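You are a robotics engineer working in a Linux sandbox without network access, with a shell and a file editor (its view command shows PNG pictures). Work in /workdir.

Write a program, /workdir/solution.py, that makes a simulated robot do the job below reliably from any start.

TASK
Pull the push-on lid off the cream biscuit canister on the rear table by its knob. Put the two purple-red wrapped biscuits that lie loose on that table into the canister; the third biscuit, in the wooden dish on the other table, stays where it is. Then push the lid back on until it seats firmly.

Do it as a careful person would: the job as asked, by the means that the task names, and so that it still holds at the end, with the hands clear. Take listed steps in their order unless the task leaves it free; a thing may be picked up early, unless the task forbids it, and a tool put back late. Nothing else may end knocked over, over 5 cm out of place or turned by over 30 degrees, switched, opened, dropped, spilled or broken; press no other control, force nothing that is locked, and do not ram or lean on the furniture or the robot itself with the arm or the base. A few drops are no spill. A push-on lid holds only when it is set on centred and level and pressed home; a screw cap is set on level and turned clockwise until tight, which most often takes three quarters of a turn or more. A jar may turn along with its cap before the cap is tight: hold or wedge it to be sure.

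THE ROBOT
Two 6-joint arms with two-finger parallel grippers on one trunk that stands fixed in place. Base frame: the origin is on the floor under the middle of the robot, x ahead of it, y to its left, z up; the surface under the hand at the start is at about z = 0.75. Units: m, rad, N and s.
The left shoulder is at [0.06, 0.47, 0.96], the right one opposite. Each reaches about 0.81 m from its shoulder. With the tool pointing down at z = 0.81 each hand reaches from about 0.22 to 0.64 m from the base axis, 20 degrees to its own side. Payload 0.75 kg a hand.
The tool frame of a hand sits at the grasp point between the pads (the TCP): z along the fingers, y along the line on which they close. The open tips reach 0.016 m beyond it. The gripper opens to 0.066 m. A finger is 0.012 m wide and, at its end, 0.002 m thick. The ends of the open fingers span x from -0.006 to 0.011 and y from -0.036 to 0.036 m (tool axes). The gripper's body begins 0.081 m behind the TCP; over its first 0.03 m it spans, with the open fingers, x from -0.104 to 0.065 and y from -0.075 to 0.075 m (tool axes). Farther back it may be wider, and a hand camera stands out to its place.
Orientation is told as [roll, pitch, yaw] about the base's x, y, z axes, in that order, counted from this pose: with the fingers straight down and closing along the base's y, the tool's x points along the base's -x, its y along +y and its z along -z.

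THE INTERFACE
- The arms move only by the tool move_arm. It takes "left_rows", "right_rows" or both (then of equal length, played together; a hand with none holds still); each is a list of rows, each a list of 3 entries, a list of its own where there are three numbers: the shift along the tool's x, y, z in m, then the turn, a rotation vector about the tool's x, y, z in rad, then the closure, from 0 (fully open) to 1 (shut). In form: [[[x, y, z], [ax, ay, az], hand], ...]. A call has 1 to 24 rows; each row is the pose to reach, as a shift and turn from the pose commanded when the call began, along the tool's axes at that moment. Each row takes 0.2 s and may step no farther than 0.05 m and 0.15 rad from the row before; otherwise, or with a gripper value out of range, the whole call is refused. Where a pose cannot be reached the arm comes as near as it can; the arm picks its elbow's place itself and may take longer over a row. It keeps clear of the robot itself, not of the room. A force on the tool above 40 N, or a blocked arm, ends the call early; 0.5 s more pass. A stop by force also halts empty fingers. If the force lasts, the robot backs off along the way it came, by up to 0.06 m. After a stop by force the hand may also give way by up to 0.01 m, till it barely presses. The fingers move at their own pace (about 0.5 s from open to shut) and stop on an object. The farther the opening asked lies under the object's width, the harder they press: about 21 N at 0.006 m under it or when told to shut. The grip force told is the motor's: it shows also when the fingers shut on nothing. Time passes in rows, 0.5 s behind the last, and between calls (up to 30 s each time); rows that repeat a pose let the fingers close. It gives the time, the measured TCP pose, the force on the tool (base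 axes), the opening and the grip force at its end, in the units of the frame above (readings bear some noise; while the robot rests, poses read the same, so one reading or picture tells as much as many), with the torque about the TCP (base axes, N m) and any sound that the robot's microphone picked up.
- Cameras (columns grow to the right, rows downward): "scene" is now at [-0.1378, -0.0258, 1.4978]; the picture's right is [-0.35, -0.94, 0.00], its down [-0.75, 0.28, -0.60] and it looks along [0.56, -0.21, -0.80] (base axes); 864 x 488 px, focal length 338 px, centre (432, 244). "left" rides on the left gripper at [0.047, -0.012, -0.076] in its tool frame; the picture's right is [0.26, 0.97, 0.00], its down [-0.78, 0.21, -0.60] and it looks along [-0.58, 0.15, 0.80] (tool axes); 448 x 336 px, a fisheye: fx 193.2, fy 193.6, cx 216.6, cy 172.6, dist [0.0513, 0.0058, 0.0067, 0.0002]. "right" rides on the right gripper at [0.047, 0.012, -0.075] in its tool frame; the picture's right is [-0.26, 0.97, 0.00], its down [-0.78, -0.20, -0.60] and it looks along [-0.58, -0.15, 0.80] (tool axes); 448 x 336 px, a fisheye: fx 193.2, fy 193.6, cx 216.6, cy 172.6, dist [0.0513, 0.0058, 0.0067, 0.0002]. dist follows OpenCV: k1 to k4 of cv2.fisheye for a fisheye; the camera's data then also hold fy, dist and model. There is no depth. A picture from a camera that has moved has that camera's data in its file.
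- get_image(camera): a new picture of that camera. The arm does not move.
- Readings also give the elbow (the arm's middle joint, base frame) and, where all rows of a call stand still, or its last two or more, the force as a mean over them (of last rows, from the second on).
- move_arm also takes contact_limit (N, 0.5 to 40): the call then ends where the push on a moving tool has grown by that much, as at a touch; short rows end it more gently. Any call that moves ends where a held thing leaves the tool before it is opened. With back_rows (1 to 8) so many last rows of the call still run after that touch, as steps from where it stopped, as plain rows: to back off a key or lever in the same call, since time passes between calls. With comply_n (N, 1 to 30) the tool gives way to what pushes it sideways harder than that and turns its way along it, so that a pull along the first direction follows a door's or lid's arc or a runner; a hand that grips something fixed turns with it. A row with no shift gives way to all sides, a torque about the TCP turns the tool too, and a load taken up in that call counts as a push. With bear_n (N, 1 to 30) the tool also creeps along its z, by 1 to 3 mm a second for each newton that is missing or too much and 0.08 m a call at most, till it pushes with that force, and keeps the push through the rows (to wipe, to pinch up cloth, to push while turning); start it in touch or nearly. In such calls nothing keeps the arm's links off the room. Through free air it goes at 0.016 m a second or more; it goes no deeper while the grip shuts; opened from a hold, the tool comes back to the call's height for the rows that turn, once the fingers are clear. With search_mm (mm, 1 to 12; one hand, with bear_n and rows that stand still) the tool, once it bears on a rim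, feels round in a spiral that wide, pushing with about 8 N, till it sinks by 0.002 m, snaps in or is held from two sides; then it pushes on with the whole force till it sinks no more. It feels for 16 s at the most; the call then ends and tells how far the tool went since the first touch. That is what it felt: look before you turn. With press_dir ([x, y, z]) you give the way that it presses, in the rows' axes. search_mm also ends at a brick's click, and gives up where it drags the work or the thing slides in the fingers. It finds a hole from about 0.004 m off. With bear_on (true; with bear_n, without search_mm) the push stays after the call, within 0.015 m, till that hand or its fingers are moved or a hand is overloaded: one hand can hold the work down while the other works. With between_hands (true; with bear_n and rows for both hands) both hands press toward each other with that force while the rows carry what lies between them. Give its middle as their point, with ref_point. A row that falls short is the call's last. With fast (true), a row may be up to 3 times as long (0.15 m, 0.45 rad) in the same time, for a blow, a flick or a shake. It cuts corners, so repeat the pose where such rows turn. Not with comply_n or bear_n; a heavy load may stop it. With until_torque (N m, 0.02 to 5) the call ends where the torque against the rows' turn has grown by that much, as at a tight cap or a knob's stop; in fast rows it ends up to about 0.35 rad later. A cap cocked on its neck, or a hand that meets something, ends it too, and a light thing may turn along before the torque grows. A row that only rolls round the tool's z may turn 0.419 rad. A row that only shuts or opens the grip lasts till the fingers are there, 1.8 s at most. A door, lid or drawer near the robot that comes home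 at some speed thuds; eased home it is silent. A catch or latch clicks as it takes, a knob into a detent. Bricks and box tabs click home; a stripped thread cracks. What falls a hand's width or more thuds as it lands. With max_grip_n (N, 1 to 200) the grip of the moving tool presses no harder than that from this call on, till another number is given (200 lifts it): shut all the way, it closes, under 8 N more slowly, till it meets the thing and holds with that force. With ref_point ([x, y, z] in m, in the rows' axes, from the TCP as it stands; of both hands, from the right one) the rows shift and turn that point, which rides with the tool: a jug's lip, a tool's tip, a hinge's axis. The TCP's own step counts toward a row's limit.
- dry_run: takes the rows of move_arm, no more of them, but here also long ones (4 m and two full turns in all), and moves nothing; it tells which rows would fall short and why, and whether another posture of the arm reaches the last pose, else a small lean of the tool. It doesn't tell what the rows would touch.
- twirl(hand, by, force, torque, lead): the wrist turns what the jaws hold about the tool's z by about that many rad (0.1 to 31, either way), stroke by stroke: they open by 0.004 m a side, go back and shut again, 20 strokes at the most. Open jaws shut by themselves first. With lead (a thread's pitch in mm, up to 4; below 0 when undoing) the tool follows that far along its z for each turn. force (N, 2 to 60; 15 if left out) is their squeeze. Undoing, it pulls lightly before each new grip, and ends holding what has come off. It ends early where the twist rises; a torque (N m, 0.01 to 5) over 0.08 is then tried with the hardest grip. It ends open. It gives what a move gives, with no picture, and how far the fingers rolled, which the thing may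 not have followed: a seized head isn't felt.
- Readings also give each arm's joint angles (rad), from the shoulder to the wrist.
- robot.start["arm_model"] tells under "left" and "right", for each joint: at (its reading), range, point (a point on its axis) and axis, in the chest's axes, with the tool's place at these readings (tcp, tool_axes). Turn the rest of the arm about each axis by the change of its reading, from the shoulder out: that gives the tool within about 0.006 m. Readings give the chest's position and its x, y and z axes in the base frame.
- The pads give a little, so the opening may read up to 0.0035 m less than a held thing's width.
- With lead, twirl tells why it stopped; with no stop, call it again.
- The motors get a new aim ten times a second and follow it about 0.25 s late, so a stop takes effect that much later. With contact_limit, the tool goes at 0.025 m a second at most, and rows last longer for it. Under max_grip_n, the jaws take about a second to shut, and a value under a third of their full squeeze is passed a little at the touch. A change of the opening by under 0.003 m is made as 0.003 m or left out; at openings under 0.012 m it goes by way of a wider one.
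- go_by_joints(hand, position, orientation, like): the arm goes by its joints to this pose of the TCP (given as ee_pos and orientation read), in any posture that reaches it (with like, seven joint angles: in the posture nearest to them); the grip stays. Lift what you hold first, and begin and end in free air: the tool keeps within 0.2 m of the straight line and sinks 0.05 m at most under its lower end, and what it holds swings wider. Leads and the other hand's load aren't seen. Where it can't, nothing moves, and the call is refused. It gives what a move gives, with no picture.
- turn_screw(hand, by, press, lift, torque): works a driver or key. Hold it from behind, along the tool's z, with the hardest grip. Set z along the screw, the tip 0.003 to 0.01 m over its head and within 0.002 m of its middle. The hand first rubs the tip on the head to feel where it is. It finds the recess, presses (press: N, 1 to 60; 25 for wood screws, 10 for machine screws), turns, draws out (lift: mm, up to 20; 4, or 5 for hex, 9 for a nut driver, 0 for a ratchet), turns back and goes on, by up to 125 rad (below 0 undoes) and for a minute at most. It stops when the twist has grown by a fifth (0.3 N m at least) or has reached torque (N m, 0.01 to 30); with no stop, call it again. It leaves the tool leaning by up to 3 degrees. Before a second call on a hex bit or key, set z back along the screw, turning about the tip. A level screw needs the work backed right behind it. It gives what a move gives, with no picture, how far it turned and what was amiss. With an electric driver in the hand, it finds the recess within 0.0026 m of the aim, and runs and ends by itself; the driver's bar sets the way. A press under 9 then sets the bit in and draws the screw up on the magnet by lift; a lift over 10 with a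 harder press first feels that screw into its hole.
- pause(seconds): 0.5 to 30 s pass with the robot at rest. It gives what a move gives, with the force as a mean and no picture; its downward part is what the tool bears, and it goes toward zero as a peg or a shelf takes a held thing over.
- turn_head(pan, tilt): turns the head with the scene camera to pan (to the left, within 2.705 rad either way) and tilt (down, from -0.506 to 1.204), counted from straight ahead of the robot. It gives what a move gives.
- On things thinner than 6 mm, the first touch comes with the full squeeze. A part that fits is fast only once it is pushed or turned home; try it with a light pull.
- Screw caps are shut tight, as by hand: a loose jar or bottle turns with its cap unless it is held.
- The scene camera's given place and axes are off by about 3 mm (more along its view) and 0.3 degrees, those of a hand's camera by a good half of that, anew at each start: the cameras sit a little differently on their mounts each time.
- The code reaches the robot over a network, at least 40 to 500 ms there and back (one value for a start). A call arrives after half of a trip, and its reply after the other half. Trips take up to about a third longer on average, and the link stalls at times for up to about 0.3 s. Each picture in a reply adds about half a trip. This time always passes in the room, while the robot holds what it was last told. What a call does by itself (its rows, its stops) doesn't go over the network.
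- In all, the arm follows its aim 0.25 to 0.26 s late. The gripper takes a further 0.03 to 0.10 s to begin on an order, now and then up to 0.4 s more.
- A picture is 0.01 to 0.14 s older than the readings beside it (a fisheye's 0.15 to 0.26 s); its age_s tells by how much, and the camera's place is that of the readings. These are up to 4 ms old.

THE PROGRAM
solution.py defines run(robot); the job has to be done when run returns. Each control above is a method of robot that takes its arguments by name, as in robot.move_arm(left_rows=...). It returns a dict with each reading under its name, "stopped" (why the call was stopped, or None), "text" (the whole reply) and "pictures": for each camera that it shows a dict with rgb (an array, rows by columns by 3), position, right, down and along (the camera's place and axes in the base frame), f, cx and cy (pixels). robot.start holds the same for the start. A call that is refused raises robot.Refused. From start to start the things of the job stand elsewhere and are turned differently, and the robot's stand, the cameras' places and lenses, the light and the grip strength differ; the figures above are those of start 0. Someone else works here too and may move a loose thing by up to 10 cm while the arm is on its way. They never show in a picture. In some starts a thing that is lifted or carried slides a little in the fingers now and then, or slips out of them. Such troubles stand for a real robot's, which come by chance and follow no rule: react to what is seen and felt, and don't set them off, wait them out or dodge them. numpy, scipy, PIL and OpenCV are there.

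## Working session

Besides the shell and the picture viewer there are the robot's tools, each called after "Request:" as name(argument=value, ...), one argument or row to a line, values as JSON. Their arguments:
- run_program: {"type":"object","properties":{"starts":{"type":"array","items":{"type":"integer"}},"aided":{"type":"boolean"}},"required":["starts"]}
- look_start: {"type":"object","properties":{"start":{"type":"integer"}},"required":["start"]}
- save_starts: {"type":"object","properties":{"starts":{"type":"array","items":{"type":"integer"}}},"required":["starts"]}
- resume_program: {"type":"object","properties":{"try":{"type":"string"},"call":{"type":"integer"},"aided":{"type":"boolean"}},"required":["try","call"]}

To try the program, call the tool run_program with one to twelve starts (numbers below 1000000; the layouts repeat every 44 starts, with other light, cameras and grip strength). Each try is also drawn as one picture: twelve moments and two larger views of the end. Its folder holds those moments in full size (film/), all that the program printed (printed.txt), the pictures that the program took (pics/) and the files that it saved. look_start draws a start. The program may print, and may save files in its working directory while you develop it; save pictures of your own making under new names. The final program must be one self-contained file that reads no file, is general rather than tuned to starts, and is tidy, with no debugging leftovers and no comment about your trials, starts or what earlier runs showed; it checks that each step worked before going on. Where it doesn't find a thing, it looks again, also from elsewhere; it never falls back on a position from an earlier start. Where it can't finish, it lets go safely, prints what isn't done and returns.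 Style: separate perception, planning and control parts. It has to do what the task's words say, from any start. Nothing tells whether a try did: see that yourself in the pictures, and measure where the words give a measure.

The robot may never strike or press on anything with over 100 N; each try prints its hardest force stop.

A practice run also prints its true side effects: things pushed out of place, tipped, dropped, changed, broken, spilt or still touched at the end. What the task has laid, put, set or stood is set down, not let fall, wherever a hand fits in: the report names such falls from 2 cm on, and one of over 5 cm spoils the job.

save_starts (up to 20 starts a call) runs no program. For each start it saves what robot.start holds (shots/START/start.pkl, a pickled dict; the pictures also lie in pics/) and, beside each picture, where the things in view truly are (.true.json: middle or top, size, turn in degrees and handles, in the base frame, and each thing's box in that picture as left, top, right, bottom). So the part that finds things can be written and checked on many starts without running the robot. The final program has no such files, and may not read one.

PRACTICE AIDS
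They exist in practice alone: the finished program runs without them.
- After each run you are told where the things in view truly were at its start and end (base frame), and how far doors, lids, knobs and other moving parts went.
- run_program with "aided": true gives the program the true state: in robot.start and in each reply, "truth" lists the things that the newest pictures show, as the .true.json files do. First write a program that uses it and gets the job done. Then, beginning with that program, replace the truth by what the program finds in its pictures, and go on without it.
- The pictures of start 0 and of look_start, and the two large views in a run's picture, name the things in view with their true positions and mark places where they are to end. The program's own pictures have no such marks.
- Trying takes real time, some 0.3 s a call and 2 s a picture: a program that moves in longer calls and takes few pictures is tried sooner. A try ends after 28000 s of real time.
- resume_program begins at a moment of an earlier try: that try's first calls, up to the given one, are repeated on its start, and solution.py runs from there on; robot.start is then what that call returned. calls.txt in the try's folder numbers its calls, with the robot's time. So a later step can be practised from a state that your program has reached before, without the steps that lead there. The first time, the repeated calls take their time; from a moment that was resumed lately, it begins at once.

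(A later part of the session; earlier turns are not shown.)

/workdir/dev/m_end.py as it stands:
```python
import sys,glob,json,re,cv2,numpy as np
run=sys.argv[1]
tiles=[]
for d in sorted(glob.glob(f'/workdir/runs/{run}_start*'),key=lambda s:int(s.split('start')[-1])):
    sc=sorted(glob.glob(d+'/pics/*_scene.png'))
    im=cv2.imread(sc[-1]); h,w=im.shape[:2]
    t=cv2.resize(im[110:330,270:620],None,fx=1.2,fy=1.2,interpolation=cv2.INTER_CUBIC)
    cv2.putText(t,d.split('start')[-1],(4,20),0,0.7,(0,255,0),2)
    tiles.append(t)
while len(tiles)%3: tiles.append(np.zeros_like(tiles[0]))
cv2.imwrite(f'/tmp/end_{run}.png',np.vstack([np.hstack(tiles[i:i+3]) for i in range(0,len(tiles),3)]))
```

Request:
run_program(
  starts=[516,517,518,519,520,521,522,523,524,525,526,527],
  aided=false,
)

```text
start 516: the program ran to its end; ended at 274 s after 174 calls; force stops 0; side effects: none; picture: runs/049_start516/film.png
truly, at the start (base frame, m): biscuit canister middle [0.56, 0.043, 0.817], turned 23.0 degrees; wrapped biscuit middle [0.423, -0.114, 0.758], turned -69.0 degrees; wrapped biscuit middle [0.319, 0.069, 0.758], turned 7.0 degrees; lid middle [0.56, 0.043, 0.893], turned 23.0 degrees; coffee cup middle [0.598, -0.176, 0.783], turned -55.0 degrees
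truly, at the end (base frame, m): biscuit canister middle [0.557, 0.043, 0.817], turned 26.0 degrees; plastic wrapping film middle [0.458, 0.53, 0.754], its own corners [[0.619, 0.476, 0.758], [0.542, 0.68, 0.754], [0.304, 0.574, 0.762], [0.375, 0.421, 0.782]], 90% lying open
truly, parts that move: glasses case lid turns from 0 (shut) to 95 (open) degrees: -0 at the start, -0 to -0 on the way, -0 at the end
Done: both biscuits are in the canister, and the lid has snapped home.

start 517: the program ran to its end; ended at 353 s after 178 calls; force stops 0; side effects: none; picture: runs/049_start517/film.png
truly, at the start (base frame, m): biscuit canister middle [0.525, -0.02, 0.817], turned -150.0 degrees; wrapped biscuit middle [0.494, -0.166, 0.758], turned 81.0 degrees; wrapped biscuit middle [0.338, 0.053, 0.758], turned -171.0 degrees; lid middle [0.525, -0.02, 0.893], turned -150.0 degrees
truly, at the end (base frame, m): biscuit canister middle [0.524, -0.023, 0.817], turned -151.0 degrees; wrapped biscuit middle [0.524, -0.023, 0.769], turned 55.0 degrees; wrapped biscuit middle [0.524, -0.023, 0.788], turned 175.0 degrees; plastic wrapping film middle [0.508, 0.48, 0.754], its own corners [[0.67, 0.426, 0.758], [0.592, 0.629, 0.754], [0.354, 0.524, 0.762], [0.425, 0.371, 0.782]], 90% lying open
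truly, parts that move: glasses case lid turns from 0 (shut) to 95 (open) degrees: -0 at the start, -0 to -0 on the way, -0 at the end
Done: both biscuits are in the canister, and the lid has snapped home.

start 518: the program ran to its end; ended at 405 s after 252 calls; force stops 0; side effects: none; picture: runs/049_start518/film.png
truly, at the start (base frame, m): biscuit canister middle [0.453, 0.1, 0.817], turned 94.0 degrees; wrapped biscuit middle [0.304, 0.029, 0.758], turned 41.0 degrees; wrapped biscuit middle [0.378, 0.241, 0.758], turned 151.0 degrees; lid middle [0.453, 0.1, 0.893], turned 94.0 degrees; coffee cup middle [0.585, -0.083, 0.783], turned -55.0 degrees; saucer middle [0.578, -0.073, 0.76], turned 90.0 degrees
truly, at the end (base frame, m): biscuit canister middle [0.453, 0.1, 0.817], turned 94.0 degrees; plastic wrapping film middle [0.508, 0.53, 0.754], its own corners [[0.67, 0.476, 0.758], [0.592, 0.679, 0.754], [0.354, 0.574, 0.762], [0.425, 0.421, 0.782]], 90% lying open
truly, parts that move: glasses case lid turns from 0 (shut) to 95 (open) degrees: -0 at the start, -0 to -0 on the way, -0 at the end
Done: both biscuits are in the canister, and the lid has snapped home.

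start 519: the program ran to its end; ended at 424 s after 262 calls; force stops 0; side effects: none; picture: runs/049_start519/film.png
truly, at the start (base frame, m): biscuit canister middle [0.452, 0.147, 0.817], turned -173.0 degrees; wrapped biscuit middle [0.427, -0.021, 0.758], turned 109.0 degrees; wrapped biscuit middle [0.523, 0.284, 0.758], turned 162.0 degrees; lid middle [0.452, 0.147, 0.893], turned -173.0 degrees; coffee cup middle [0.598, -0.083, 0.783], turned -55.0 degrees; saucer middle [0.591, -0.073, 0.76], turned 90.0 degrees
truly, at the end (base frame, m): biscuit canister middle [0.451, 0.146, 0.817], turned -176.0 degrees; plastic wrapping film middle [0.458, 0.48, 0.754], its own corners [[0.619, 0.426, 0.758], [0.542, 0.63, 0.754], [0.304, 0.524, 0.762], [0.375, 0.371, 0.782]], 90% lying open; lid middle [0.451, 0.146, 0.894], turned -173.0 degrees
truly, parts that move: glasses case lid turns from 0 (shut) to 95 (open) degrees: -0 at the start, -0 to -0 on the way, -0 at the end
Setback: the left arm was stopped (stopped in row 5 (left hand): the held thing left the tool; the commanded pose is now the measured one).
Done: both biscuits are in the canister, and the lid has snapped home.

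start 520: the program ran to its end; ended at 400 s after 211 calls; force stops 0; side effects: none; picture: runs/049_start520/film.png
truly, at the start (base frame, m): biscuit canister middle [0.595, -0.058, 0.817], turned 9.0 degrees; wrapped biscuit middle [0.437, -0.097, 0.758], turned 45.0 degrees; wrapped biscuit middle [0.445, 0.152, 0.758], turned 80.0 degrees; lid middle [0.595, -0.058, 0.893], turned 9.0 degrees; coffee cup middle [0.648, -0.225, 0.783], turned -55.0 degrees
truly, at the end (base frame, m): biscuit canister middle [0.594, -0.057, 0.817], turned 9.0 degrees; wrapped biscuit middle [0.6, -0.04, 0.791], turned 3.0 degrees; plastic wrapping film middle [0.508, 0.48, 0.754], its own corners [[0.669, 0.426, 0.758], [0.592, 0.63, 0.754], [0.354, 0.524, 0.762], [0.425, 0.371, 0.782]], 90% lying open
truly, parts that move: glasses case lid turns from 0 (shut) to 95 (open) degrees: -0 at the start, -0 to -0 on the way, -0 at the end
Done: both biscuits are in the canister, and the lid has snapped home.

start 521: the program ran to its end; ended at 295 s after 173 calls; force stops 0; side effects: none; picture: runs/049_start521/film.png
truly, at the start (base frame, m): biscuit canister middle [0.496, 0.088, 0.817], turned -24.0 degrees; wrapped biscuit middle [0.365, 0.0, 0.758], turned -109.0 degrees; wrapped biscuit middle [0.317, 0.17, 0.758], turned 78.0 degrees; lid middle [0.496, 0.088, 0.893], turned -24.0 degrees; coffee cup middle [0.559, -0.133, 0.783], turned -55.0 degrees; saucer middle [0.552, -0.123, 0.76], turned 90.0 degrees; glasses case lid middle [0.544, -0.278, 0.779], turned to -0.0 degrees (shut 0.0, open 95.0)
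truly, at the end (base frame, m): biscuit canister middle [0.496, 0.088, 0.817], turned -23.0 degrees; plastic wrapping film middle [0.458, 0.48, 0.754], its own corners [[0.62, 0.426, 0.758], [0.542, 0.629, 0.754], [0.304, 0.524, 0.762], [0.375, 0.371, 0.782]], 90% lying open
truly, parts that move: glasses case lid turns from 0 (shut) to 95 (open) degrees: -0 at the start, -0 to -0 on the way, -0 at the end
Done: both biscuits are in the canister, and the lid has snapped home.

start 522: the program ran to its end; ended at 339 s after 213 calls; force stops 0; side effects: none; picture: runs/049_start522/film.png
truly, at the start (base frame, m): biscuit canister middle [0.527, 0.125, 0.817], turned 149.0 degrees; wrapped biscuit middle [0.399, -0.121, 0.758], turned 82.0 degrees; wrapped biscuit middle [0.487, 0.269, 0.758], turned -138.0 degrees; lid middle [0.527, 0.125, 0.893], turned 149.0 degrees; plastic wrapping film middle [0.558, 0.43, 0.754], its own corners [[0.72, 0.376, 0.758], [0.642, 0.579, 0.754], [0.404, 0.474, 0.762], [0.475, 0.321, 0.782]], 90% lying open
truly, at the end (base frame, m): biscuit canister middle [0.526, 0.127, 0.817], turned 149.0 degrees; glass pebble middle [0.389, 0.299, 0.753], turned 130.0 degrees; plastic wrapping film middle [0.558, 0.43, 0.754], its own corners [[0.72, 0.376, 0.758], [0.642, 0.58, 0.751], [0.401, 0.475, 0.758], [0.476, 0.314, 0.78]], 92% lying open; glass pebble middle [0.419, 0.289, 0.753], turned 90.0 degrees
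truly, parts that move: glasses case lid turns from 0 (shut) to 95 (open) degrees: -0 at the start, -0 to -0 on the way, -0 at the end
Done: both biscuits are in the canister, and the lid has snapped home.

start 523: the program ran to its end; ended at 362 s after 214 calls; force stops 0; side effects: none; picture: runs/049_start523/film.png
truly, at the start (base frame, m): biscuit canister middle [0.553, 0.073, 0.817], turned -39.0 degrees; wrapped biscuit middle [0.501, -0.147, 0.758], turned -143.0 degrees; wrapped biscuit middle [0.56, 0.214, 0.758], turned -108.0 degrees; lid middle [0.553, 0.073, 0.893], turned -39.0 degrees
truly, at the end (base frame, m): biscuit canister middle [0.552, 0.074, 0.817], turned -39.0 degrees; plastic wrapping film middle [0.558, 0.53, 0.754], its own corners [[0.719, 0.476, 0.758], [0.642, 0.68, 0.754], [0.404, 0.574, 0.762], [0.475, 0.421, 0.782]], 90% lying open
truly, parts that move: glasses case lid turns from 0 (shut) to 95 (open) degrees: -0 at the start, -0 to -0 on the way, -0 at the end
Done: both biscuits are in the canister, and the lid has snapped home.

start 524: the program ran to its end; ended at 288 s after 173 calls; force stops 0; side effects: none; picture: runs/049_start524/film.png
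truly, at the start (base frame, m): biscuit canister middle [0.526, -0.001, 0.817], turned -63.0 degrees; wrapped biscuit middle [0.364, -0.185, 0.758], turned -49.0 degrees; wrapped biscuit middle [0.391, 0.205, 0.758], turned 44.0 degrees; lid middle [0.526, -0.001, 0.893], turned -63.0 degrees
truly, at the end (base frame, m): biscuit canister middle [0.526, 0.0, 0.817], turned -63.0 degrees; plastic wrapping film middle [0.458, 0.53, 0.754], its own corners [[0.62, 0.476, 0.758], [0.542, 0.679, 0.754], [0.304, 0.574, 0.762], [0.375, 0.421, 0.782]], 90% lying open; glasses case lid middle [0.583, -0.388, 0.779], turned to -0.0 degrees (shut 0.0, open 95.0)
truly, parts that move: glasses case lid turns from 0 (shut) to 95 (open) degrees: -0 at the start, -0 to -0 on the way, -0 at the end
Done: both biscuits are in the canister, and the lid has snapped home.

start 525: the program ran to its end; ended at 316 s after 180 calls; force stops 0; side effects: none; picture: runs/049_start525/film.png
truly, at the start (base frame, m): biscuit canister middle [0.56, 0.005, 0.817], turned 78.0 degrees; wrapped biscuit middle [0.422, -0.212, 0.758], turned 70.0 degrees; wrapped biscuit middle [0.451, 0.084, 0.758], turned -76.0 degrees; lid middle [0.56, 0.005, 0.893], turned 78.0 degrees
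truly, at the end (base frame, m): biscuit canister middle [0.56, 0.006, 0.817], turned 77.0 degrees; plastic wrapping film middle [0.508, 0.53, 0.754], its own corners [[0.67, 0.476, 0.758], [0.592, 0.679, 0.754], [0.354, 0.574, 0.762], [0.425, 0.421, 0.782]], 90% lying open
truly, parts that move: glasses case lid turns from 0 (shut) to 95 (open) degrees: -0 at the start, -0 to -0 on the way, -0 at the end
Done: both biscuits are in the canister, and the lid has snapped home.

start 526: the program ran to its end; ended at 427 s after 217 calls; force stops 0; side effects: none; picture: runs/049_start526/film.png
truly, at the start (base frame, m): biscuit canister middle [0.458, -0.056, 0.817], turned 25.0 degrees; wrapped biscuit middle [0.368, -0.218, 0.758], turned -26.0 degrees; wrapped biscuit middle [0.432, 0.128, 0.758], turned -33.0 degrees; lid middle [0.458, -0.056, 0.893], turned 25.0 degrees
truly, at the end (base frame, m): biscuit canister middle [0.458, -0.056, 0.817], turned 25.0 degrees; wrapped biscuit middle [0.458, -0.056, 0.786], turned 76.0 degrees; plastic wrapping film middle [0.508, 0.48, 0.754], its own corners [[0.67, 0.426, 0.758], [0.592, 0.629, 0.754], [0.354, 0.524, 0.762], [0.425, 0.371, 0.782]], 90% lying open
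truly, parts that move: glasses case lid turns from 0 (shut) to 95 (open) degrees: -0 at the start, -0 to -0 on the way, -0 at the end
Done: both biscuits are in the canister, and the lid has snapped home.

start 527: the program ran to its end; ended at 284 s after 173 calls; force stops 0; side effects: none; picture: runs/049_start527/film.png
truly, at the start (base frame, m): biscuit canister middle [0.394, 0.06, 0.817], turned 73.0 degrees; wrapped biscuit middle [0.271, -0.063, 0.758], turned -90.0 degrees; wrapped biscuit middle [0.457, 0.212, 0.758], turned 2.0 degrees; lid middle [0.394, 0.06, 0.893], turned 73.0 degrees; coffee cup middle [0.528, -0.133, 0.783], turned -55.0 degrees; saucer middle [0.521, -0.123, 0.76], turned 90.0 degrees; glasses case lid middle [0.512, -0.278, 0.779], turned to -0.0 degrees (shut 0.0, open 95.0); glasses case middle [0.512, -0.278, 0.759], turned 114.0 degrees
truly, at the end (base frame, m): biscuit canister middle [0.395, 0.06, 0.817], turned 72.0 degrees; plastic wrapping film middle [0.508, 0.48, 0.754], its own corners [[0.669, 0.426, 0.758], [0.592, 0.63, 0.754], [0.354, 0.524, 0.762], [0.425, 0.371, 0.782]], 90% lying open; glass pebble middle [0.368, 0.339, 0.753], turned 90.0 degrees; glasses case lid middle [0.512, -0.278, 0.779], turned to -0.0 degrees (shut 0.0, open 95.0)
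truly, parts that move: glasses case lid turns from 0 (shut) to 95 (open) degrees: -0 at the start, -0 to -0 on the way, -0 at the end
Done: both biscuits are in the canister, and the lid has snapped home.
```

```bash
cd /workdir && cmp solution.py runs/049_start527/solution.py && cmp solution.py dev/core.py && echo "solution.py is the tested clean build"; python3 dev/m_end.py 049; grep -H Setback runs/049_*/printed.txt | cut -c1-140; ls runs/049_start519/pics/*.png | xargs -n1 basename | tr '\n' ' '
```

```text
solution.py is the tested clean build
runs/049_start519/printed.txt:Setback: the left arm was stopped (stopped in row 5 (left hand): the held thing left the tool; the commanded p
000_left.png 000_right.png 000_scene.png 008_scene.png 013_left.png 015_left.png 041_scene.png 045_scene.png 047_left.png 049_left.png 082_scene.png 086_scene.png 088_left.png 090_left.png 109_left.png 110_left.png 113_left.png 124_left.png 126_left.png 140_scene.png 143_scene.png 145_left.png 147_left.png 181_scene.png 184_scene.png 186_left.png 188_left.png 208_scene.png 211_scene.png 213_left.png 215_left.png 231_left.png 232_left.png 234_left.png 245_left.png 247_left.png 258_scene.png 262_left.png 264_left.png 269_left.png 272_left.png 280_scene.png 281_left.png 298_scene.png 
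```

View /tmp/end_049.png

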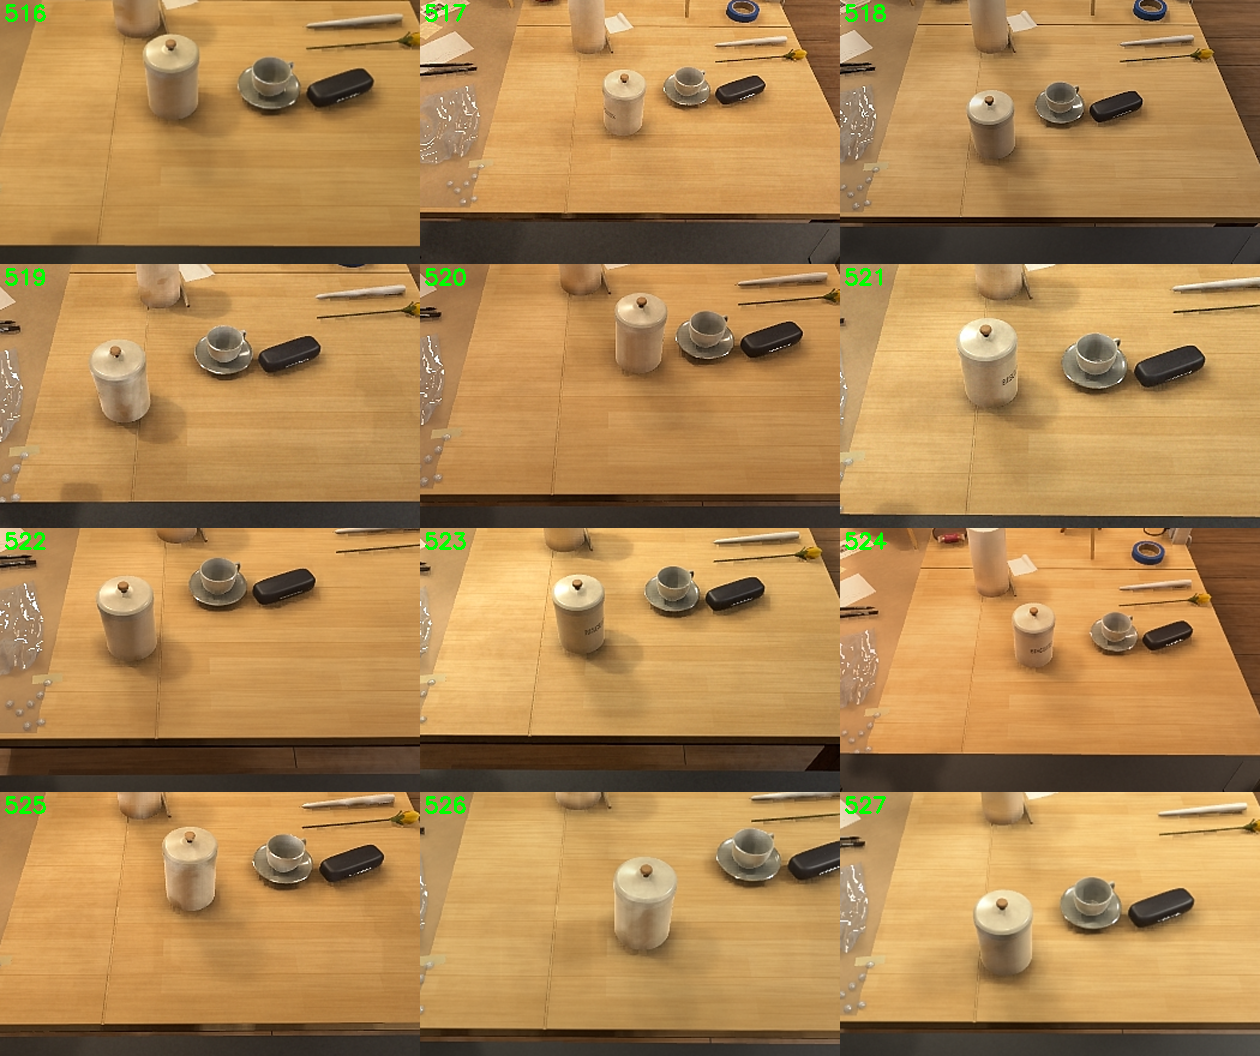

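```bash
cd /workdir; ls -la solution.py; wc -l solution.py; md5sum solution.py; grep -nE "truth|open\(|pickle|np\.load|imwrite|\.save\(" solution.py | head; python3 -c "import ast;ast.parse(open('solution.py').read());print('ok')"; ls; ls -d */ | head -30
```

```text
-rw-r--r-- 1 agent agent 76379 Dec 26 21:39 solution.py
1686 solution.py
c02c355e3998cee67863a45ca6f0978e  solution.py
ok
dev
mont.py
pics
runs
shots
solution.py
start0
tab.py
z.py
dev/
pics/
runs/
shots/
start0/
```

Request:
run_program(
  starts=[528,531,533,536,539,542,545,548,551,554,556,559],
  aided=false,
)

```text
start 528: the program ran to its end; ended at 263 s after 172 calls; force stops 0; side effects: none; picture: runs/050_start528/film.png
truly, at the start (base frame, m): biscuit canister middle [0.333, 0.039, 0.817], turned 61.0 degrees; wrapped biscuit middle [0.313, -0.195, 0.758], turned -47.0 degrees; wrapped biscuit middle [0.356, 0.191, 0.758], turned -179.0 degrees; lid middle [0.333, 0.039, 0.893], turned 61.0 degrees; coffee cup middle [0.453, -0.133, 0.783], turned -55.0 degrees; saucer middle [0.446, -0.123, 0.76], turned 90.0 degrees; glasses case lid middle [0.438, -0.278, 0.779], turned to -0.0 degrees (shut 0.0, open 95.0); glasses case middle [0.438, -0.278, 0.759], turned 114.0 degrees
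truly, at the end (base frame, m): biscuit canister middle [0.333, 0.038, 0.817], turned 61.0 degrees; wrapped biscuit middle [0.332, 0.038, 0.789], turned -104.0 degrees; wrapped biscuit middle [0.333, 0.038, 0.771], turned 5.0 degrees; plastic wrapping film middle [0.458, 0.48, 0.754], its own corners [[0.619, 0.426, 0.758], [0.542, 0.63, 0.754], [0.304, 0.524, 0.762], [0.375, 0.371, 0.782]], 90% lying open; glasses case lid middle [0.438, -0.278, 0.779], turned to -0.0 degrees (shut 0.0, open 95.0); glasses case middle [0.438, -0.278, 0.759], turned 114.0 degrees
truly, parts that move: glasses case lid turns from 0 (shut) to 95 (open) degrees: -0 at the start, -0 to -0 on the way, -0 at the end
Done: both biscuits are in the canister, and the lid has snapped home.

start 531: the program ran to its end; ended at 325 s after 202 calls; force stops 0; side effects: none; picture: runs/050_start531/film.png
truly, at the start (base frame, m): biscuit canister middle [0.553, 0.015, 0.817], turned -113.0 degrees; wrapped biscuit middle [0.338, -0.137, 0.758], turned 63.0 degrees; wrapped biscuit middle [0.454, 0.219, 0.758], turned 20.0 degrees; lid middle [0.553, 0.015, 0.893], turned -113.0 degrees
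truly, at the end (base frame, m): biscuit canister middle [0.553, 0.015, 0.817], turned -113.0 degrees; plastic wrapping film middle [0.508, 0.48, 0.754], its own corners [[0.67, 0.426, 0.758], [0.592, 0.629, 0.754], [0.354, 0.524, 0.762], [0.425, 0.371, 0.782]], 90% lying open
truly, parts that move: glasses case lid turns from 0 (shut) to 95 (open) degrees: -0 at the start, -0 to -0 on the way, -0 at the end
Done: both biscuits are in the canister, and the lid has snapped home.

start 533: the program ran to its end; ended at 348 s after 216 calls; force stops 0; side effects: none; picture: runs/050_start533/film.png
truly, at the start (base frame, m): biscuit canister middle [0.531, 0.191, 0.817], turned 132.0 degrees; wrapped biscuit middle [0.392, -0.045, 0.758], turned 65.0 degrees; wrapped biscuit middle [0.454, 0.365, 0.758], turned -30.0 degrees; lid middle [0.531, 0.191, 0.893], turned 132.0 degrees; plastic wrapping film middle [0.458, 0.53, 0.754], its own corners [[0.62, 0.476, 0.758], [0.542, 0.679, 0.754], [0.304, 0.574, 0.762], [0.375, 0.421, 0.782]], 90% lying open; glasses case lid middle [0.583, -0.155, 0.779], turned to -0.0 degrees (shut 0.0, open 95.0); silk tulip middle [0.745, -0.413, 0.762], turned -88.0 degrees
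truly, at the end (base frame, m): biscuit canister middle [0.53, 0.191, 0.817], turned 132.0 degrees; plastic wrapping film middle [0.458, 0.53, 0.754], its own corners [[0.62, 0.476, 0.758], [0.542, 0.679, 0.754], [0.304, 0.574, 0.762], [0.375, 0.421, 0.782]], 90% lying open; lid middle [0.531, 0.19, 0.892], turned 131.0 degrees
truly, parts that move: glasses case lid turns from 0 (shut) to 95 (open) degrees: -0 at the start, -0 to -0 on the way, -0 at the end
Done: both biscuits are in the canister, and the lid has snapped home.

start 536: the program ran to its end; ended at 483 s after 242 calls; force stops 0; side effects: none; picture: runs/050_start536/film.png
truly, at the start (base frame, m): biscuit canister middle [0.379, 0.121, 0.817], turned -121.0 degrees; wrapped biscuit middle [0.344, -0.116, 0.758], turned -81.0 degrees; wrapped biscuit middle [0.387, 0.291, 0.758], turned 134.0 degrees; lid middle [0.379, 0.121, 0.893], turned -121.0 degrees; coffee cup middle [0.454, -0.083, 0.783], turned -55.0 degrees; saucer middle [0.447, -0.073, 0.76], turned 90.0 degrees; glasses case lid middle [0.439, -0.228, 0.779], turned to -0.0 degrees (shut 0.0, open 95.0); glasses case middle [0.439, -0.228, 0.759], turned 114.0 degrees
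truly, at the end (base frame, m): biscuit canister middle [0.378, 0.12, 0.817], turned -122.0 degrees; plastic wrapping film middle [0.458, 0.53, 0.754], its own corners [[0.62, 0.476, 0.758], [0.542, 0.679, 0.754], [0.304, 0.574, 0.762], [0.375, 0.421, 0.782]], 90% lying open; lid middle [0.378, 0.12, 0.893], turned -121.0 degrees
truly, parts that move: glasses case lid turns from 0 (shut) to 95 (open) degrees: -0 at the start, -0 to -0 on the way, -0 at the end
Done: both biscuits are in the canister, and the lid has snapped home.

start 539: the program ran to its end; ended at 304 s after 174 calls; force stops 0; side effects: none; picture: runs/050_start539/film.png
truly, at the start (base frame, m): biscuit canister middle [0.474, 0.036, 0.817], turned -109.0 degrees; wrapped biscuit middle [0.425, -0.201, 0.758], turned -66.0 degrees; wrapped biscuit middle [0.495, 0.201, 0.758], turned 107.0 degrees; lid middle [0.474, 0.036, 0.893], turned -109.0 degrees; coffee cup middle [0.613, -0.133, 0.783], turned -55.0 degrees
truly, at the end (base frame, m): biscuit canister middle [0.475, 0.036, 0.817], turned -109.0 degrees; wrapped biscuit middle [0.475, 0.036, 0.788], turned 75.0 degrees; wrapped biscuit middle [0.475, 0.036, 0.769], turned 20.0 degrees; plastic wrapping film middle [0.508, 0.48, 0.754], its own corners [[0.67, 0.426, 0.758], [0.592, 0.629, 0.754], [0.354, 0.524, 0.762], [0.425, 0.371, 0.782]], 90% lying open
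truly, parts that move: glasses case lid turns from 0 (shut) to 95 (open) degrees: -0 at the start, -0 to -0 on the way, -0 at the end
Done: both biscuits are in the canister, and the lid has snapped home.

start 542: the program ran to its end; ended at 280 s after 177 calls; force stops 0; side effects: none; picture: runs/050_start542/film.png
truly, at the start (base frame, m): biscuit canister middle [0.551, -0.176, 0.817], turned 172.0 degrees; wrapped biscuit middle [0.465, -0.298, 0.758], turned 92.0 degrees; wrapped biscuit middle [0.435, -0.017, 0.758], turned 179.0 degrees; lid middle [0.551, -0.176, 0.893], turned 172.0 degrees
truly, at the end (base frame, m): biscuit canister middle [0.551, -0.176, 0.817], turned 172.0 degrees; wrapped biscuit middle [0.549, -0.176, 0.77], turned -113.0 degrees; wrapped biscuit middle [0.549, -0.176, 0.787], turned 66.0 degrees; lid middle [0.551, -0.176, 0.893], turned 174.0 degrees; plastic wrapping film middle [0.558, 0.43, 0.754], its own corners [[0.72, 0.376, 0.758], [0.642, 0.579, 0.754], [0.404, 0.474, 0.762], [0.475, 0.321, 0.782]], 90% lying open
truly, parts that move: glasses case lid turns from 0 (shut) to 95 (open) degrees: -0 at the start, -0 to -0 on the way, -0 at the end
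Done: both biscuits are in the canister, and the lid has snapped home.

start 545: the program ran to its end; ended at 347 s after 209 calls; force stops 0; side effects: none; picture: runs/050_start545/film.png
truly, at the start (base frame, m): biscuit canister middle [0.573, 0.008, 0.817], turned 18.0 degrees; wrapped biscuit middle [0.422, -0.157, 0.758], turned -164.0 degrees; wrapped biscuit middle [0.64, 0.189, 0.758], turned -122.0 degrees; lid middle [0.573, 0.008, 0.893], turned 18.0 degrees
truly, at the end (base frame, m): biscuit canister middle [0.572, 0.009, 0.817], turned 19.0 degrees; plastic wrapping film middle [0.558, 0.48, 0.754], its own corners [[0.72, 0.426, 0.758], [0.642, 0.629, 0.754], [0.404, 0.524, 0.762], [0.475, 0.371, 0.782]], 90% lying open
truly, parts that move: glasses case lid turns from 0 (shut) to 95 (open) degrees: -0 at the start, -0 to -0 on the way, -0 at the end
Done: both biscuits are in the canister, and the lid has snapped home.

start 548: the program ran to its end; ended at 332 s after 172 calls; force stops 0; side effects: none; picture: runs/050_start548/film.png
truly, at the start (base frame, m): biscuit canister middle [0.485, -0.094, 0.817], turned -116.0 degrees; wrapped biscuit middle [0.414, -0.232, 0.758], turned 150.0 degrees; wrapped biscuit middle [0.474, 0.05, 0.758], turned 10.0 degrees; lid middle [0.485, -0.094, 0.893], turned -116.0 degrees
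truly, at the end (base frame, m): biscuit canister middle [0.486, -0.094, 0.817], turned -116.0 degrees; wrapped biscuit middle [0.486, -0.095, 0.77], turned 64.0 degrees; wrapped biscuit middle [0.486, -0.094, 0.787], turned -111.0 degrees; plastic wrapping film middle [0.558, 0.48, 0.754], its own corners [[0.72, 0.426, 0.758], [0.642, 0.629, 0.754], [0.404, 0.524, 0.762], [0.475, 0.371, 0.782]], 90% lying open
truly, parts that move: glasses case lid turns from 0 (shut) to 95 (open) degrees: -0 at the start, -0 to -0 on the way, -0 at the end
Done: both biscuits are in the canister, and the lid has snapped home.

start 551: the program ran to its end; ended at 269 s after 170 calls; force stops 0; side effects: none; picture: runs/050_start551/film.png
truly, at the start (base frame, m): biscuit canister middle [0.496, 0.072, 0.817], turned 102.0 degrees; wrapped biscuit middle [0.389, -0.13, 0.758], turned -102.0 degrees; wrapped biscuit middle [0.546, 0.22, 0.758], turned -174.0 degrees; lid middle [0.496, 0.072, 0.893], turned 102.0 degrees; plastic wrapping film middle [0.458, 0.48, 0.754], its own corners [[0.62, 0.426, 0.758], [0.542, 0.629, 0.754], [0.304, 0.524, 0.762], [0.375, 0.371, 0.782]], 90% lying open
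truly, at the end (base frame, m): biscuit canister middle [0.496, 0.073, 0.817], turned 103.0 degrees; plastic wrapping film middle [0.458, 0.48, 0.754], its own corners [[0.62, 0.426, 0.758], [0.542, 0.629, 0.754], [0.304, 0.524, 0.762], [0.375, 0.371, 0.782]], 90% lying open
truly, parts that move: glasses case lid turns from 0 (shut) to 95 (open) degrees: -0 at the start, -0 to -0 on the way, -0 at the end
Done: both biscuits are in the canister, and the lid has snapped home.

start 554: the program ran to its end; ended at 280 s after 175 calls; force stops 0; side effects: none; picture: runs/050_start554/film.png
truly, at the start (base frame, m): biscuit canister middle [0.55, -0.023, 0.817], turned -157.0 degrees; wrapped biscuit middle [0.409, -0.15, 0.758], turned 95.0 degrees; wrapped biscuit middle [0.534, 0.119, 0.758], turned 74.0 degrees; lid middle [0.55, -0.023, 0.893], turned -157.0 degrees; coffee cup middle [0.598, -0.214, 0.783], turned -55.0 degrees
truly, at the end (base frame, m): biscuit canister middle [0.552, -0.023, 0.817], turned -155.0 degrees; wrapped biscuit middle [0.552, -0.023, 0.769], turned -130.0 degrees; wrapped biscuit middle [0.564, -0.034, 0.791], turned 130.0 degrees; plastic wrapping film middle [0.458, 0.53, 0.754], its own corners [[0.62, 0.476, 0.758], [0.542, 0.679, 0.754], [0.304, 0.574, 0.762], [0.375, 0.421, 0.782]], 90% lying open; glasses case lid middle [0.583, -0.359, 0.779], turned to -0.0 degrees (shut 0.0, open 95.0)
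truly, parts that move: glasses case lid turns from 0 (shut) to 95 (open) degrees: -0 at the start, -0 to -0 on the way, -0 at the end
Done: both biscuits are in the canister, and the lid has snapped home.

start 556: the program ran to its end; ended at 376 s after 228 calls; force stops 0; side effects: none; picture: runs/050_start556/film.png
truly, at the start (base frame, m): biscuit canister middle [0.472, 0.099, 0.817], turned -76.0 degrees; wrapped biscuit middle [0.447, -0.166, 0.758], turned -174.0 degrees; wrapped biscuit middle [0.517, 0.211, 0.758], turned 177.0 degrees; lid middle [0.472, 0.099, 0.893], turned -76.0 degrees
truly, at the end (base frame, m): biscuit canister middle [0.471, 0.099, 0.817], turned -76.0 degrees; wrapped biscuit middle [0.471, 0.099, 0.77], turned -128.0 degrees; wrapped biscuit middle [0.472, 0.105, 0.791], turned 154.0 degrees; plastic wrapping film middle [0.558, 0.48, 0.754], its own corners [[0.72, 0.426, 0.758], [0.642, 0.629, 0.754], [0.404, 0.524, 0.762], [0.475, 0.371, 0.782]], 90% lying open
truly, parts that move: glasses case lid turns from 0 (shut) to 95 (open) degrees: -0 at the start, -0 to -0 on the way, -0 at the end
Setback: the left hand does not hold what it should.
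Done: both biscuits are in the canister, and the lid has snapped home.

start 559: the program ran to its end; ended at 407 s after 209 calls; force stops 0; side effects: none; picture: runs/050_start559/film.png
truly, at the start (base frame, m): biscuit canister middle [0.483, 0.051, 0.817], turned 19.0 degrees; wrapped biscuit middle [0.388, -0.171, 0.758], turned 142.0 degrees; wrapped biscuit middle [0.488, 0.188, 0.758], turned 86.0 degrees; lid middle [0.483, 0.051, 0.893], turned 19.0 degrees
truly, at the end (base frame, m): biscuit canister middle [0.482, 0.051, 0.817], turned 19.0 degrees; wrapped biscuit middle [0.482, 0.052, 0.771], turned 50.0 degrees; wrapped biscuit middle [0.503, 0.05, 0.821], turned -178.0 degrees; plastic wrapping film middle [0.508, 0.43, 0.754], its own corners [[0.67, 0.376, 0.758], [0.592, 0.58, 0.754], [0.354, 0.474, 0.762], [0.425, 0.321, 0.782]], 90% lying open
truly, parts that move: glasses case lid turns from 0 (shut) to 95 (open) degrees: -0 at the start, -0 to -0 on the way, -0 at the end
Done: both biscuits are in the canister, and the lid has snapped home.
```

```bash
cd /workdir; md5sum solution.py; python3 dev/m_end.py 050; ls -la /tmp/end_050.png; cat runs/050_start556/printed.txt; ls runs/050_start556; cat dev/m_end.py
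```

```text
c02c355e3998cee67863a45ca6f0978e  solution.py
-rw-r--r-- 1 agent agent 1768172 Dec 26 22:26 /tmp/end_050.png
Setback: the left hand does not hold what it should.
Done: both biscuits are in the canister, and the lid has snapped home.
calls.txt
film
film.png
pics
printed.txt
solution.py
import sys,glob,json,re,cv2,numpy as np
run=sys.argv[1]
tiles=[]
for d in sorted(glob.glob(f'/workdir/runs/{run}_start*'),key=lambda s:int(s.split('start')[-1])):
    sc=sorted(glob.glob(d+'/pics/*_scene.png'))
    im=cv2.imread(sc[-1]); h,w=im.shape[:2]
    t=cv2.resize(im[110:330,270:620],None,fx=1.2,fy=1.2,interpolation=cv2.INTER_CUBIC)
    cv2.putText(t,d.split('start')[-1],(4,20),0,0.7,(0,255,0),2)
    tiles.append(t)
while len(tiles)%3: tiles.append(np.zeros_like(tiles[0]))
cv2.imwrite(f'/tmp/end_{run}.png',np.vstack([np.hstack(tiles[i:i+3]) for i in range(0,len(tiles),3)]))
```

View /workdir/runs/050_start556/film.png

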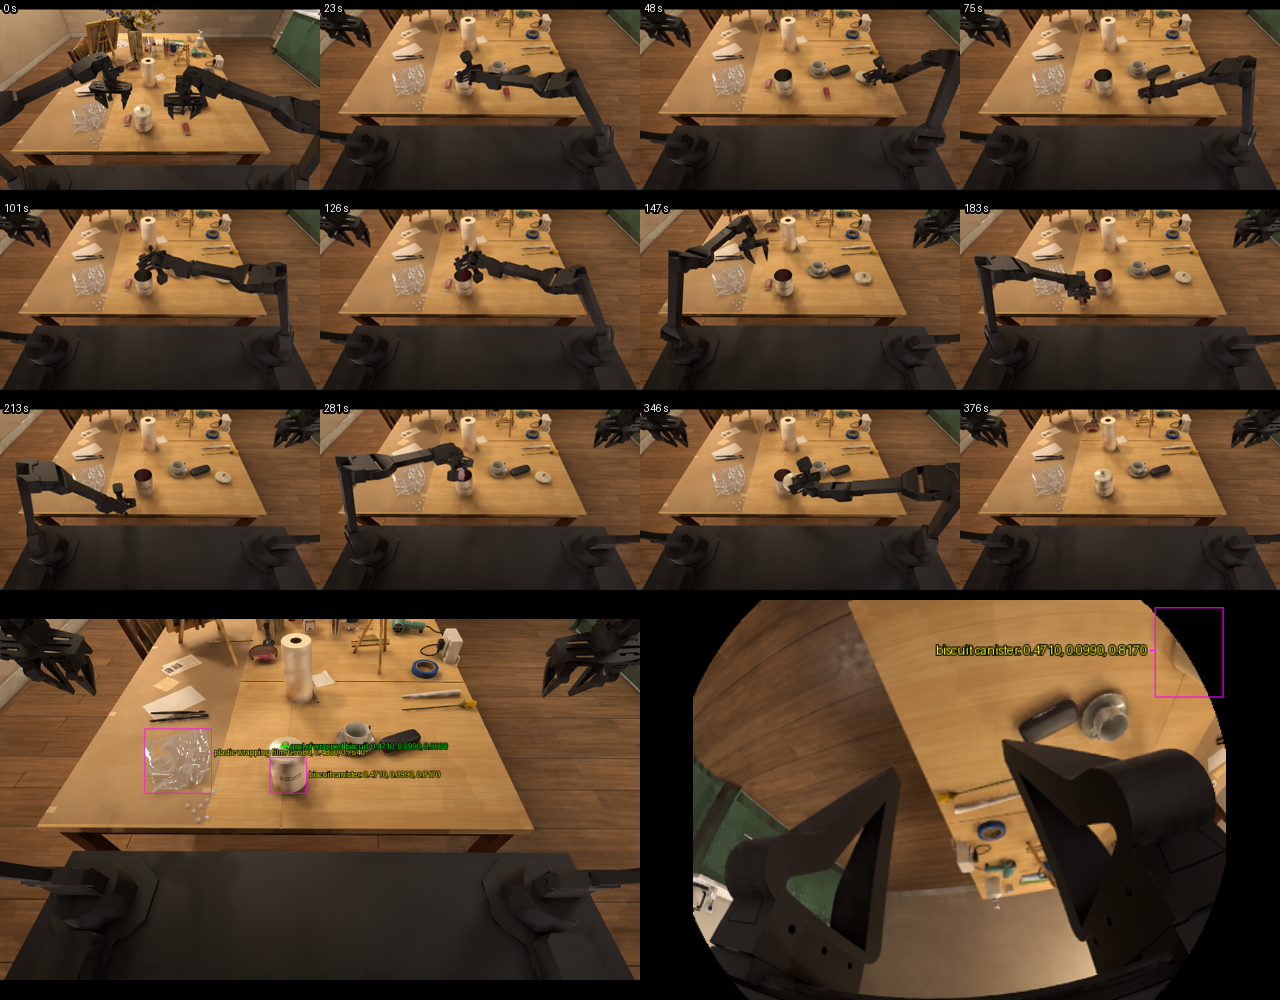

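View /tmp/end_050.png

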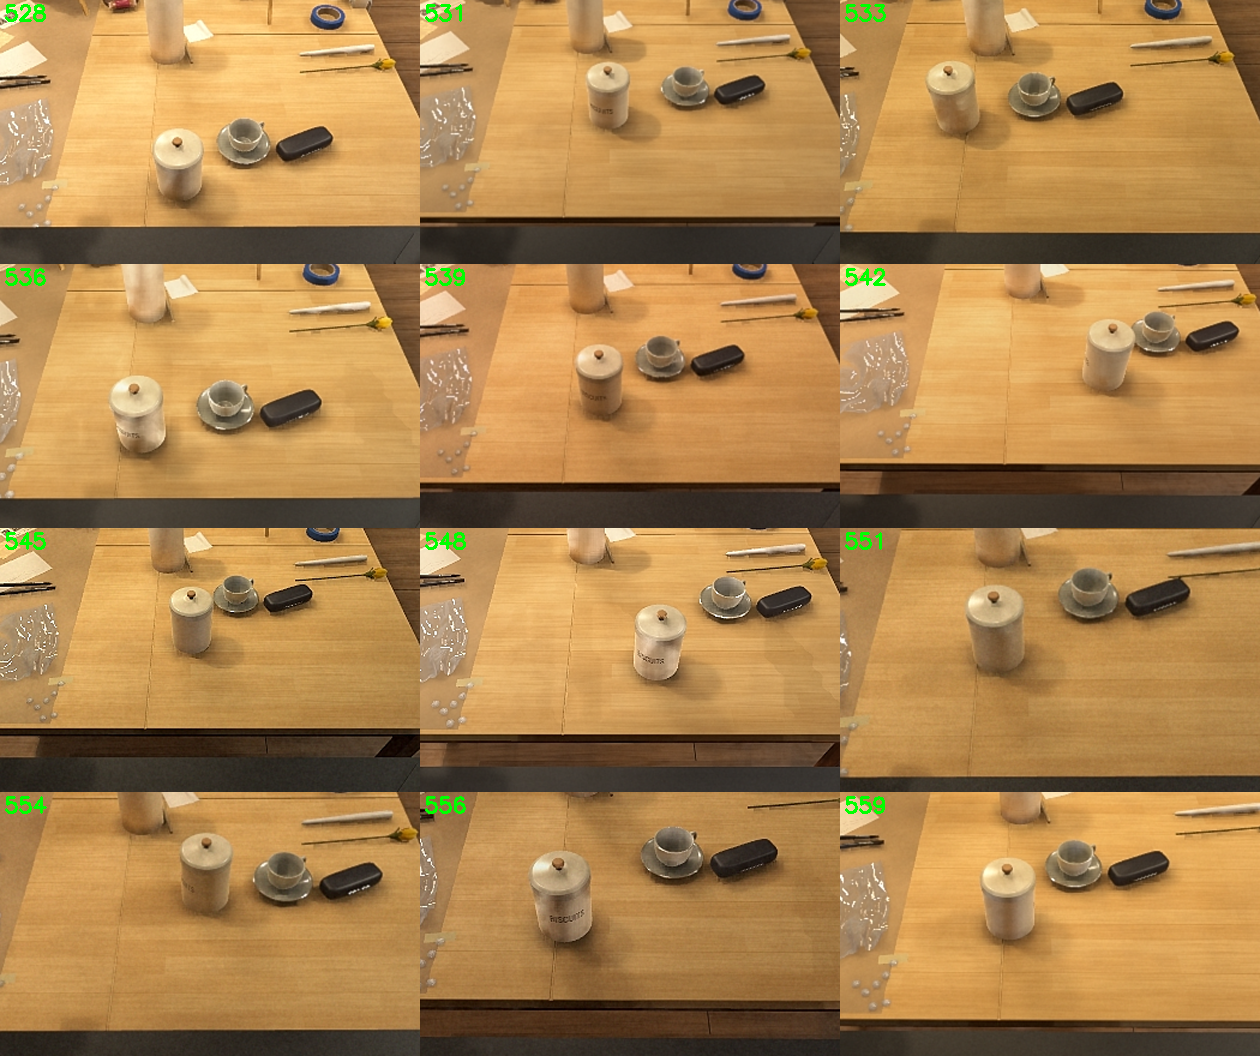

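```bash
cd /workdir; awk 'NR>=95 && NR<=150' runs/050_start556/calls.txt | cut -c1-230; echo; grep -n "does not hold what" solution.py; for d in runs/049_start* runs/050_start*; do echo "$d: $(tr '\n' '|' < $d/printed.txt)"; done
```

```text
95 159.5 s move_arm
96 160.7 s move_arm
97 161.7 s move_arm
98 163.1 s move_arm
99 164.9 s move_arm
100 167.5 s move_arm
101 172.9 s move_arm
102 175.5 s move_arm
103 178.1 s move_arm
104 179.3 s move_arm
105 180.5 s move_arm
106 181.7 s move_arm
107 182.9 s move_arm
108 184.1 s move_arm
109 185.3 s move_arm
110 186.5 s move_arm
111 187.5 s move_arm
112 188.9 s move_arm
113 191.5 s move_arm
114 194.9 s move_arm
115 195.0 s get_image
116 197.7 s move_arm
117 201.7 s move_arm
118 201.8 s get_image
119 203.7 s move_arm
120 203.8 s get_image
121 205.4 s move_arm
122 205.6 s get_image
123 207.1 s move_arm
124 208.7 s move_arm
125 209.9 s move_arm
126 211.1 s move_arm
127 212.3 s move_arm
128 213.5 s move_arm
129 214.7 s move_arm
130 215.9 s move_arm
131 217.1 s move_arm
132 218.1 s move_arm
133 219.5 s move_arm
134 221.7 s move_arm
135 223.1 s move_arm
136 225.5 s move_arm
137 226.3 s go_by_joints
138 230.6 s move_arm
139 230.7 s get_image
140 233.8 s move_arm
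141 237.4 s move_arm
142 237.4 s get_image
143 239.3 s move_arm
144 239.4 s get_image
145 241.2 s move_arm
146 241.2 s get_image
147 242.6 s move_arm
148 244.1 s move_arm
149 245.2 s move_arm
150 246.4 s move_arm

1298:            raise Setback(f"the {self.side} hand does not hold what it should")
runs/049_start516: Done: both biscuits are in the canister, and the lid has snapped home.|
runs/049_start517: Done: both biscuits are in the canister, and the lid has snapped home.|
runs/049_start518: Done: both biscuits are in the canister, and the lid has snapped home.|
runs/049_start519: Setback: the left arm was stopped (stopped in row 5 (left hand): the held thing left the tool; the commanded pose is now the measured one).|Done: both biscuits are in the canister, and the lid has snapped home.|
runs/049_start520: Done: both biscuits are in the canister, and the lid has snapped home.|
runs/049_start521: Done: both biscuits are in the canister, and the lid has snapped home.|
runs/049_start522: Done: both biscuits are in the canister, and the lid has snapped home.|
runs/049_start523: Done: both biscuits are in the canister, and the lid has snapped home.|
runs/049_start524: Done: both biscuits are in the canister, and the lid has snapped home.|
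runs/049_start525: Done: both biscuits are in the canister, and the lid has snapped home.|
runs/049_start526: Done: both biscuits are in the canister, and the lid has snapped home.|
runs/049_start527: Done: both biscuits are in the canister, and the lid has snapped home.|
runs/050_start528: Done: both biscuits are in the canister, and the lid has snapped home.|
runs/050_start531: Done: both biscuits are in the canister, and the lid has snapped home.|
runs/050_start533: Done: both biscuits are in the canister, and the lid has snapped home.|
runs/050_start536: Done: both biscuits are in the canister, and the lid has snapped home.|
runs/050_start539: Done: both biscuits are in the canister, and the lid has snapped home.|
runs/050_start542: Done: both biscuits are in the canister, and the lid has snapped home.|
runs/050_start545: Done: both biscuits are in the canister, and the lid has snapped home.|
runs/050_start548: Done: both biscuits are in the canister, and the lid has snapped home.|
runs/050_start551: Done: both biscuits are in the canister, and the lid has snapped home.|
runs/050_start554: Done: both biscuits are in the canister, and the lid has snapped home.|
runs/050_start556: Setback: the left hand does not hold what it should.|Done: both biscuits are in the canister, and the lid has snapped home.|
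runs/050_start559: Done: both biscuits are in the canister, and the lid has snapped home.|
```

```bash
cd /workdir; sed -n 1280,1302p solution.py; grep -n "require_held\|check_held\|def .*hold" solution.py; ls runs/050_start556/pics | grep png | tr '\n' ' '; echo; ls runs/050_start536/pics | grep png | tr '\n' ' '; echo;  ls runs/050_start559/pics | grep png | tr '\n' ' '
```

```text
        self.goal = None
        self._travel(PARKED)

    def set_opening(self, opening):
        self.closure = float(np.clip(1 - opening / FULL_OPENING, 0, 1))
        self._send([self.command], repeats=2)

    def grip(self, hold, *kinds):
        """Shut the fingers on a thing; its width tells of which of these kinds it is."""
        self.set_opening(0.0)
        self.held, self.hold = min(kinds, key=lambda kind: abs(kind.width - self.opening)), hold
        self.check_grip()

    def has_grip(self):
        return self.held is not None and -0.006 < self.opening - self.held.width < 0.012

    def check_grip(self):
        if not self.has_grip():
            raise Setback(f"the {self.side} hand does not hold what it should")

    def release(self, opening):
        self.held = self.hold = None
        self.set_opening(opening)
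1287:    def grip(self, hold, *kinds):
1579:    def measure_hold(self, arm, azimuth):
000_left.png 000_right.png 000_scene.png 008_scene.png 013_right.png 015_right.png 040_scene.png 044_scene.png 046_right.png 048_right.png 069_right.png 070_right.png 072_right.png 085_right.png 087_right.png 101_scene.png 105_scene.png 107_left.png 109_left.png 141_scene.png 144_scene.png 146_left.png 148_left.png 167_scene.png 170_scene.png 172_left.png 174_left.png 194_left.png 195_left.png 197_left.png 208_left.png 210_left.png 222_scene.png 226_right.png 228_right.png 234_right.png 236_right.png 245_scene.png 246_right.png 263_scene.png 
000_left.png 000_right.png 000_scene.png 008_scene.png 013_left.png 015_left.png 044_scene.png 048_scene.png 050_left.png 053_left.png 089_scene.png 093_scene.png 095_left.png 097_left.png 118_left.png 119_left.png 121_left.png 132_left.png 135_left.png 148_scene.png 151_scene.png 153_right.png 155_right.png 185_scene.png 188_scene.png 190_right.png 192_right.png 210_right.png 211_right.png 213_right.png 224_right.png 226_right.png 238_scene.png 242_left.png 244_left.png 250_left.png 252_left.png 260_scene.png 261_left.png 278_scene.png 
000_left.png 000_right.png 000_scene.png 009_scene.png 014_right.png 016_right.png 046_scene.png 050_scene.png 052_right.png 054_right.png 075_right.png 076_right.png 078_right.png 091_right.png 093_right.png 107_scene.png 111_scene.png 113_left.png 115_left.png 150_scene.png 153_scene.png 155_left.png 157_left.png 175_left.png 176_left.png 178_left.png 189_left.png 191_left.png 204_scene.png 208_right.png 210_right.png 216_right.png 218_right.png 227_scene.png 228_right.png 245_scene.png 
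```

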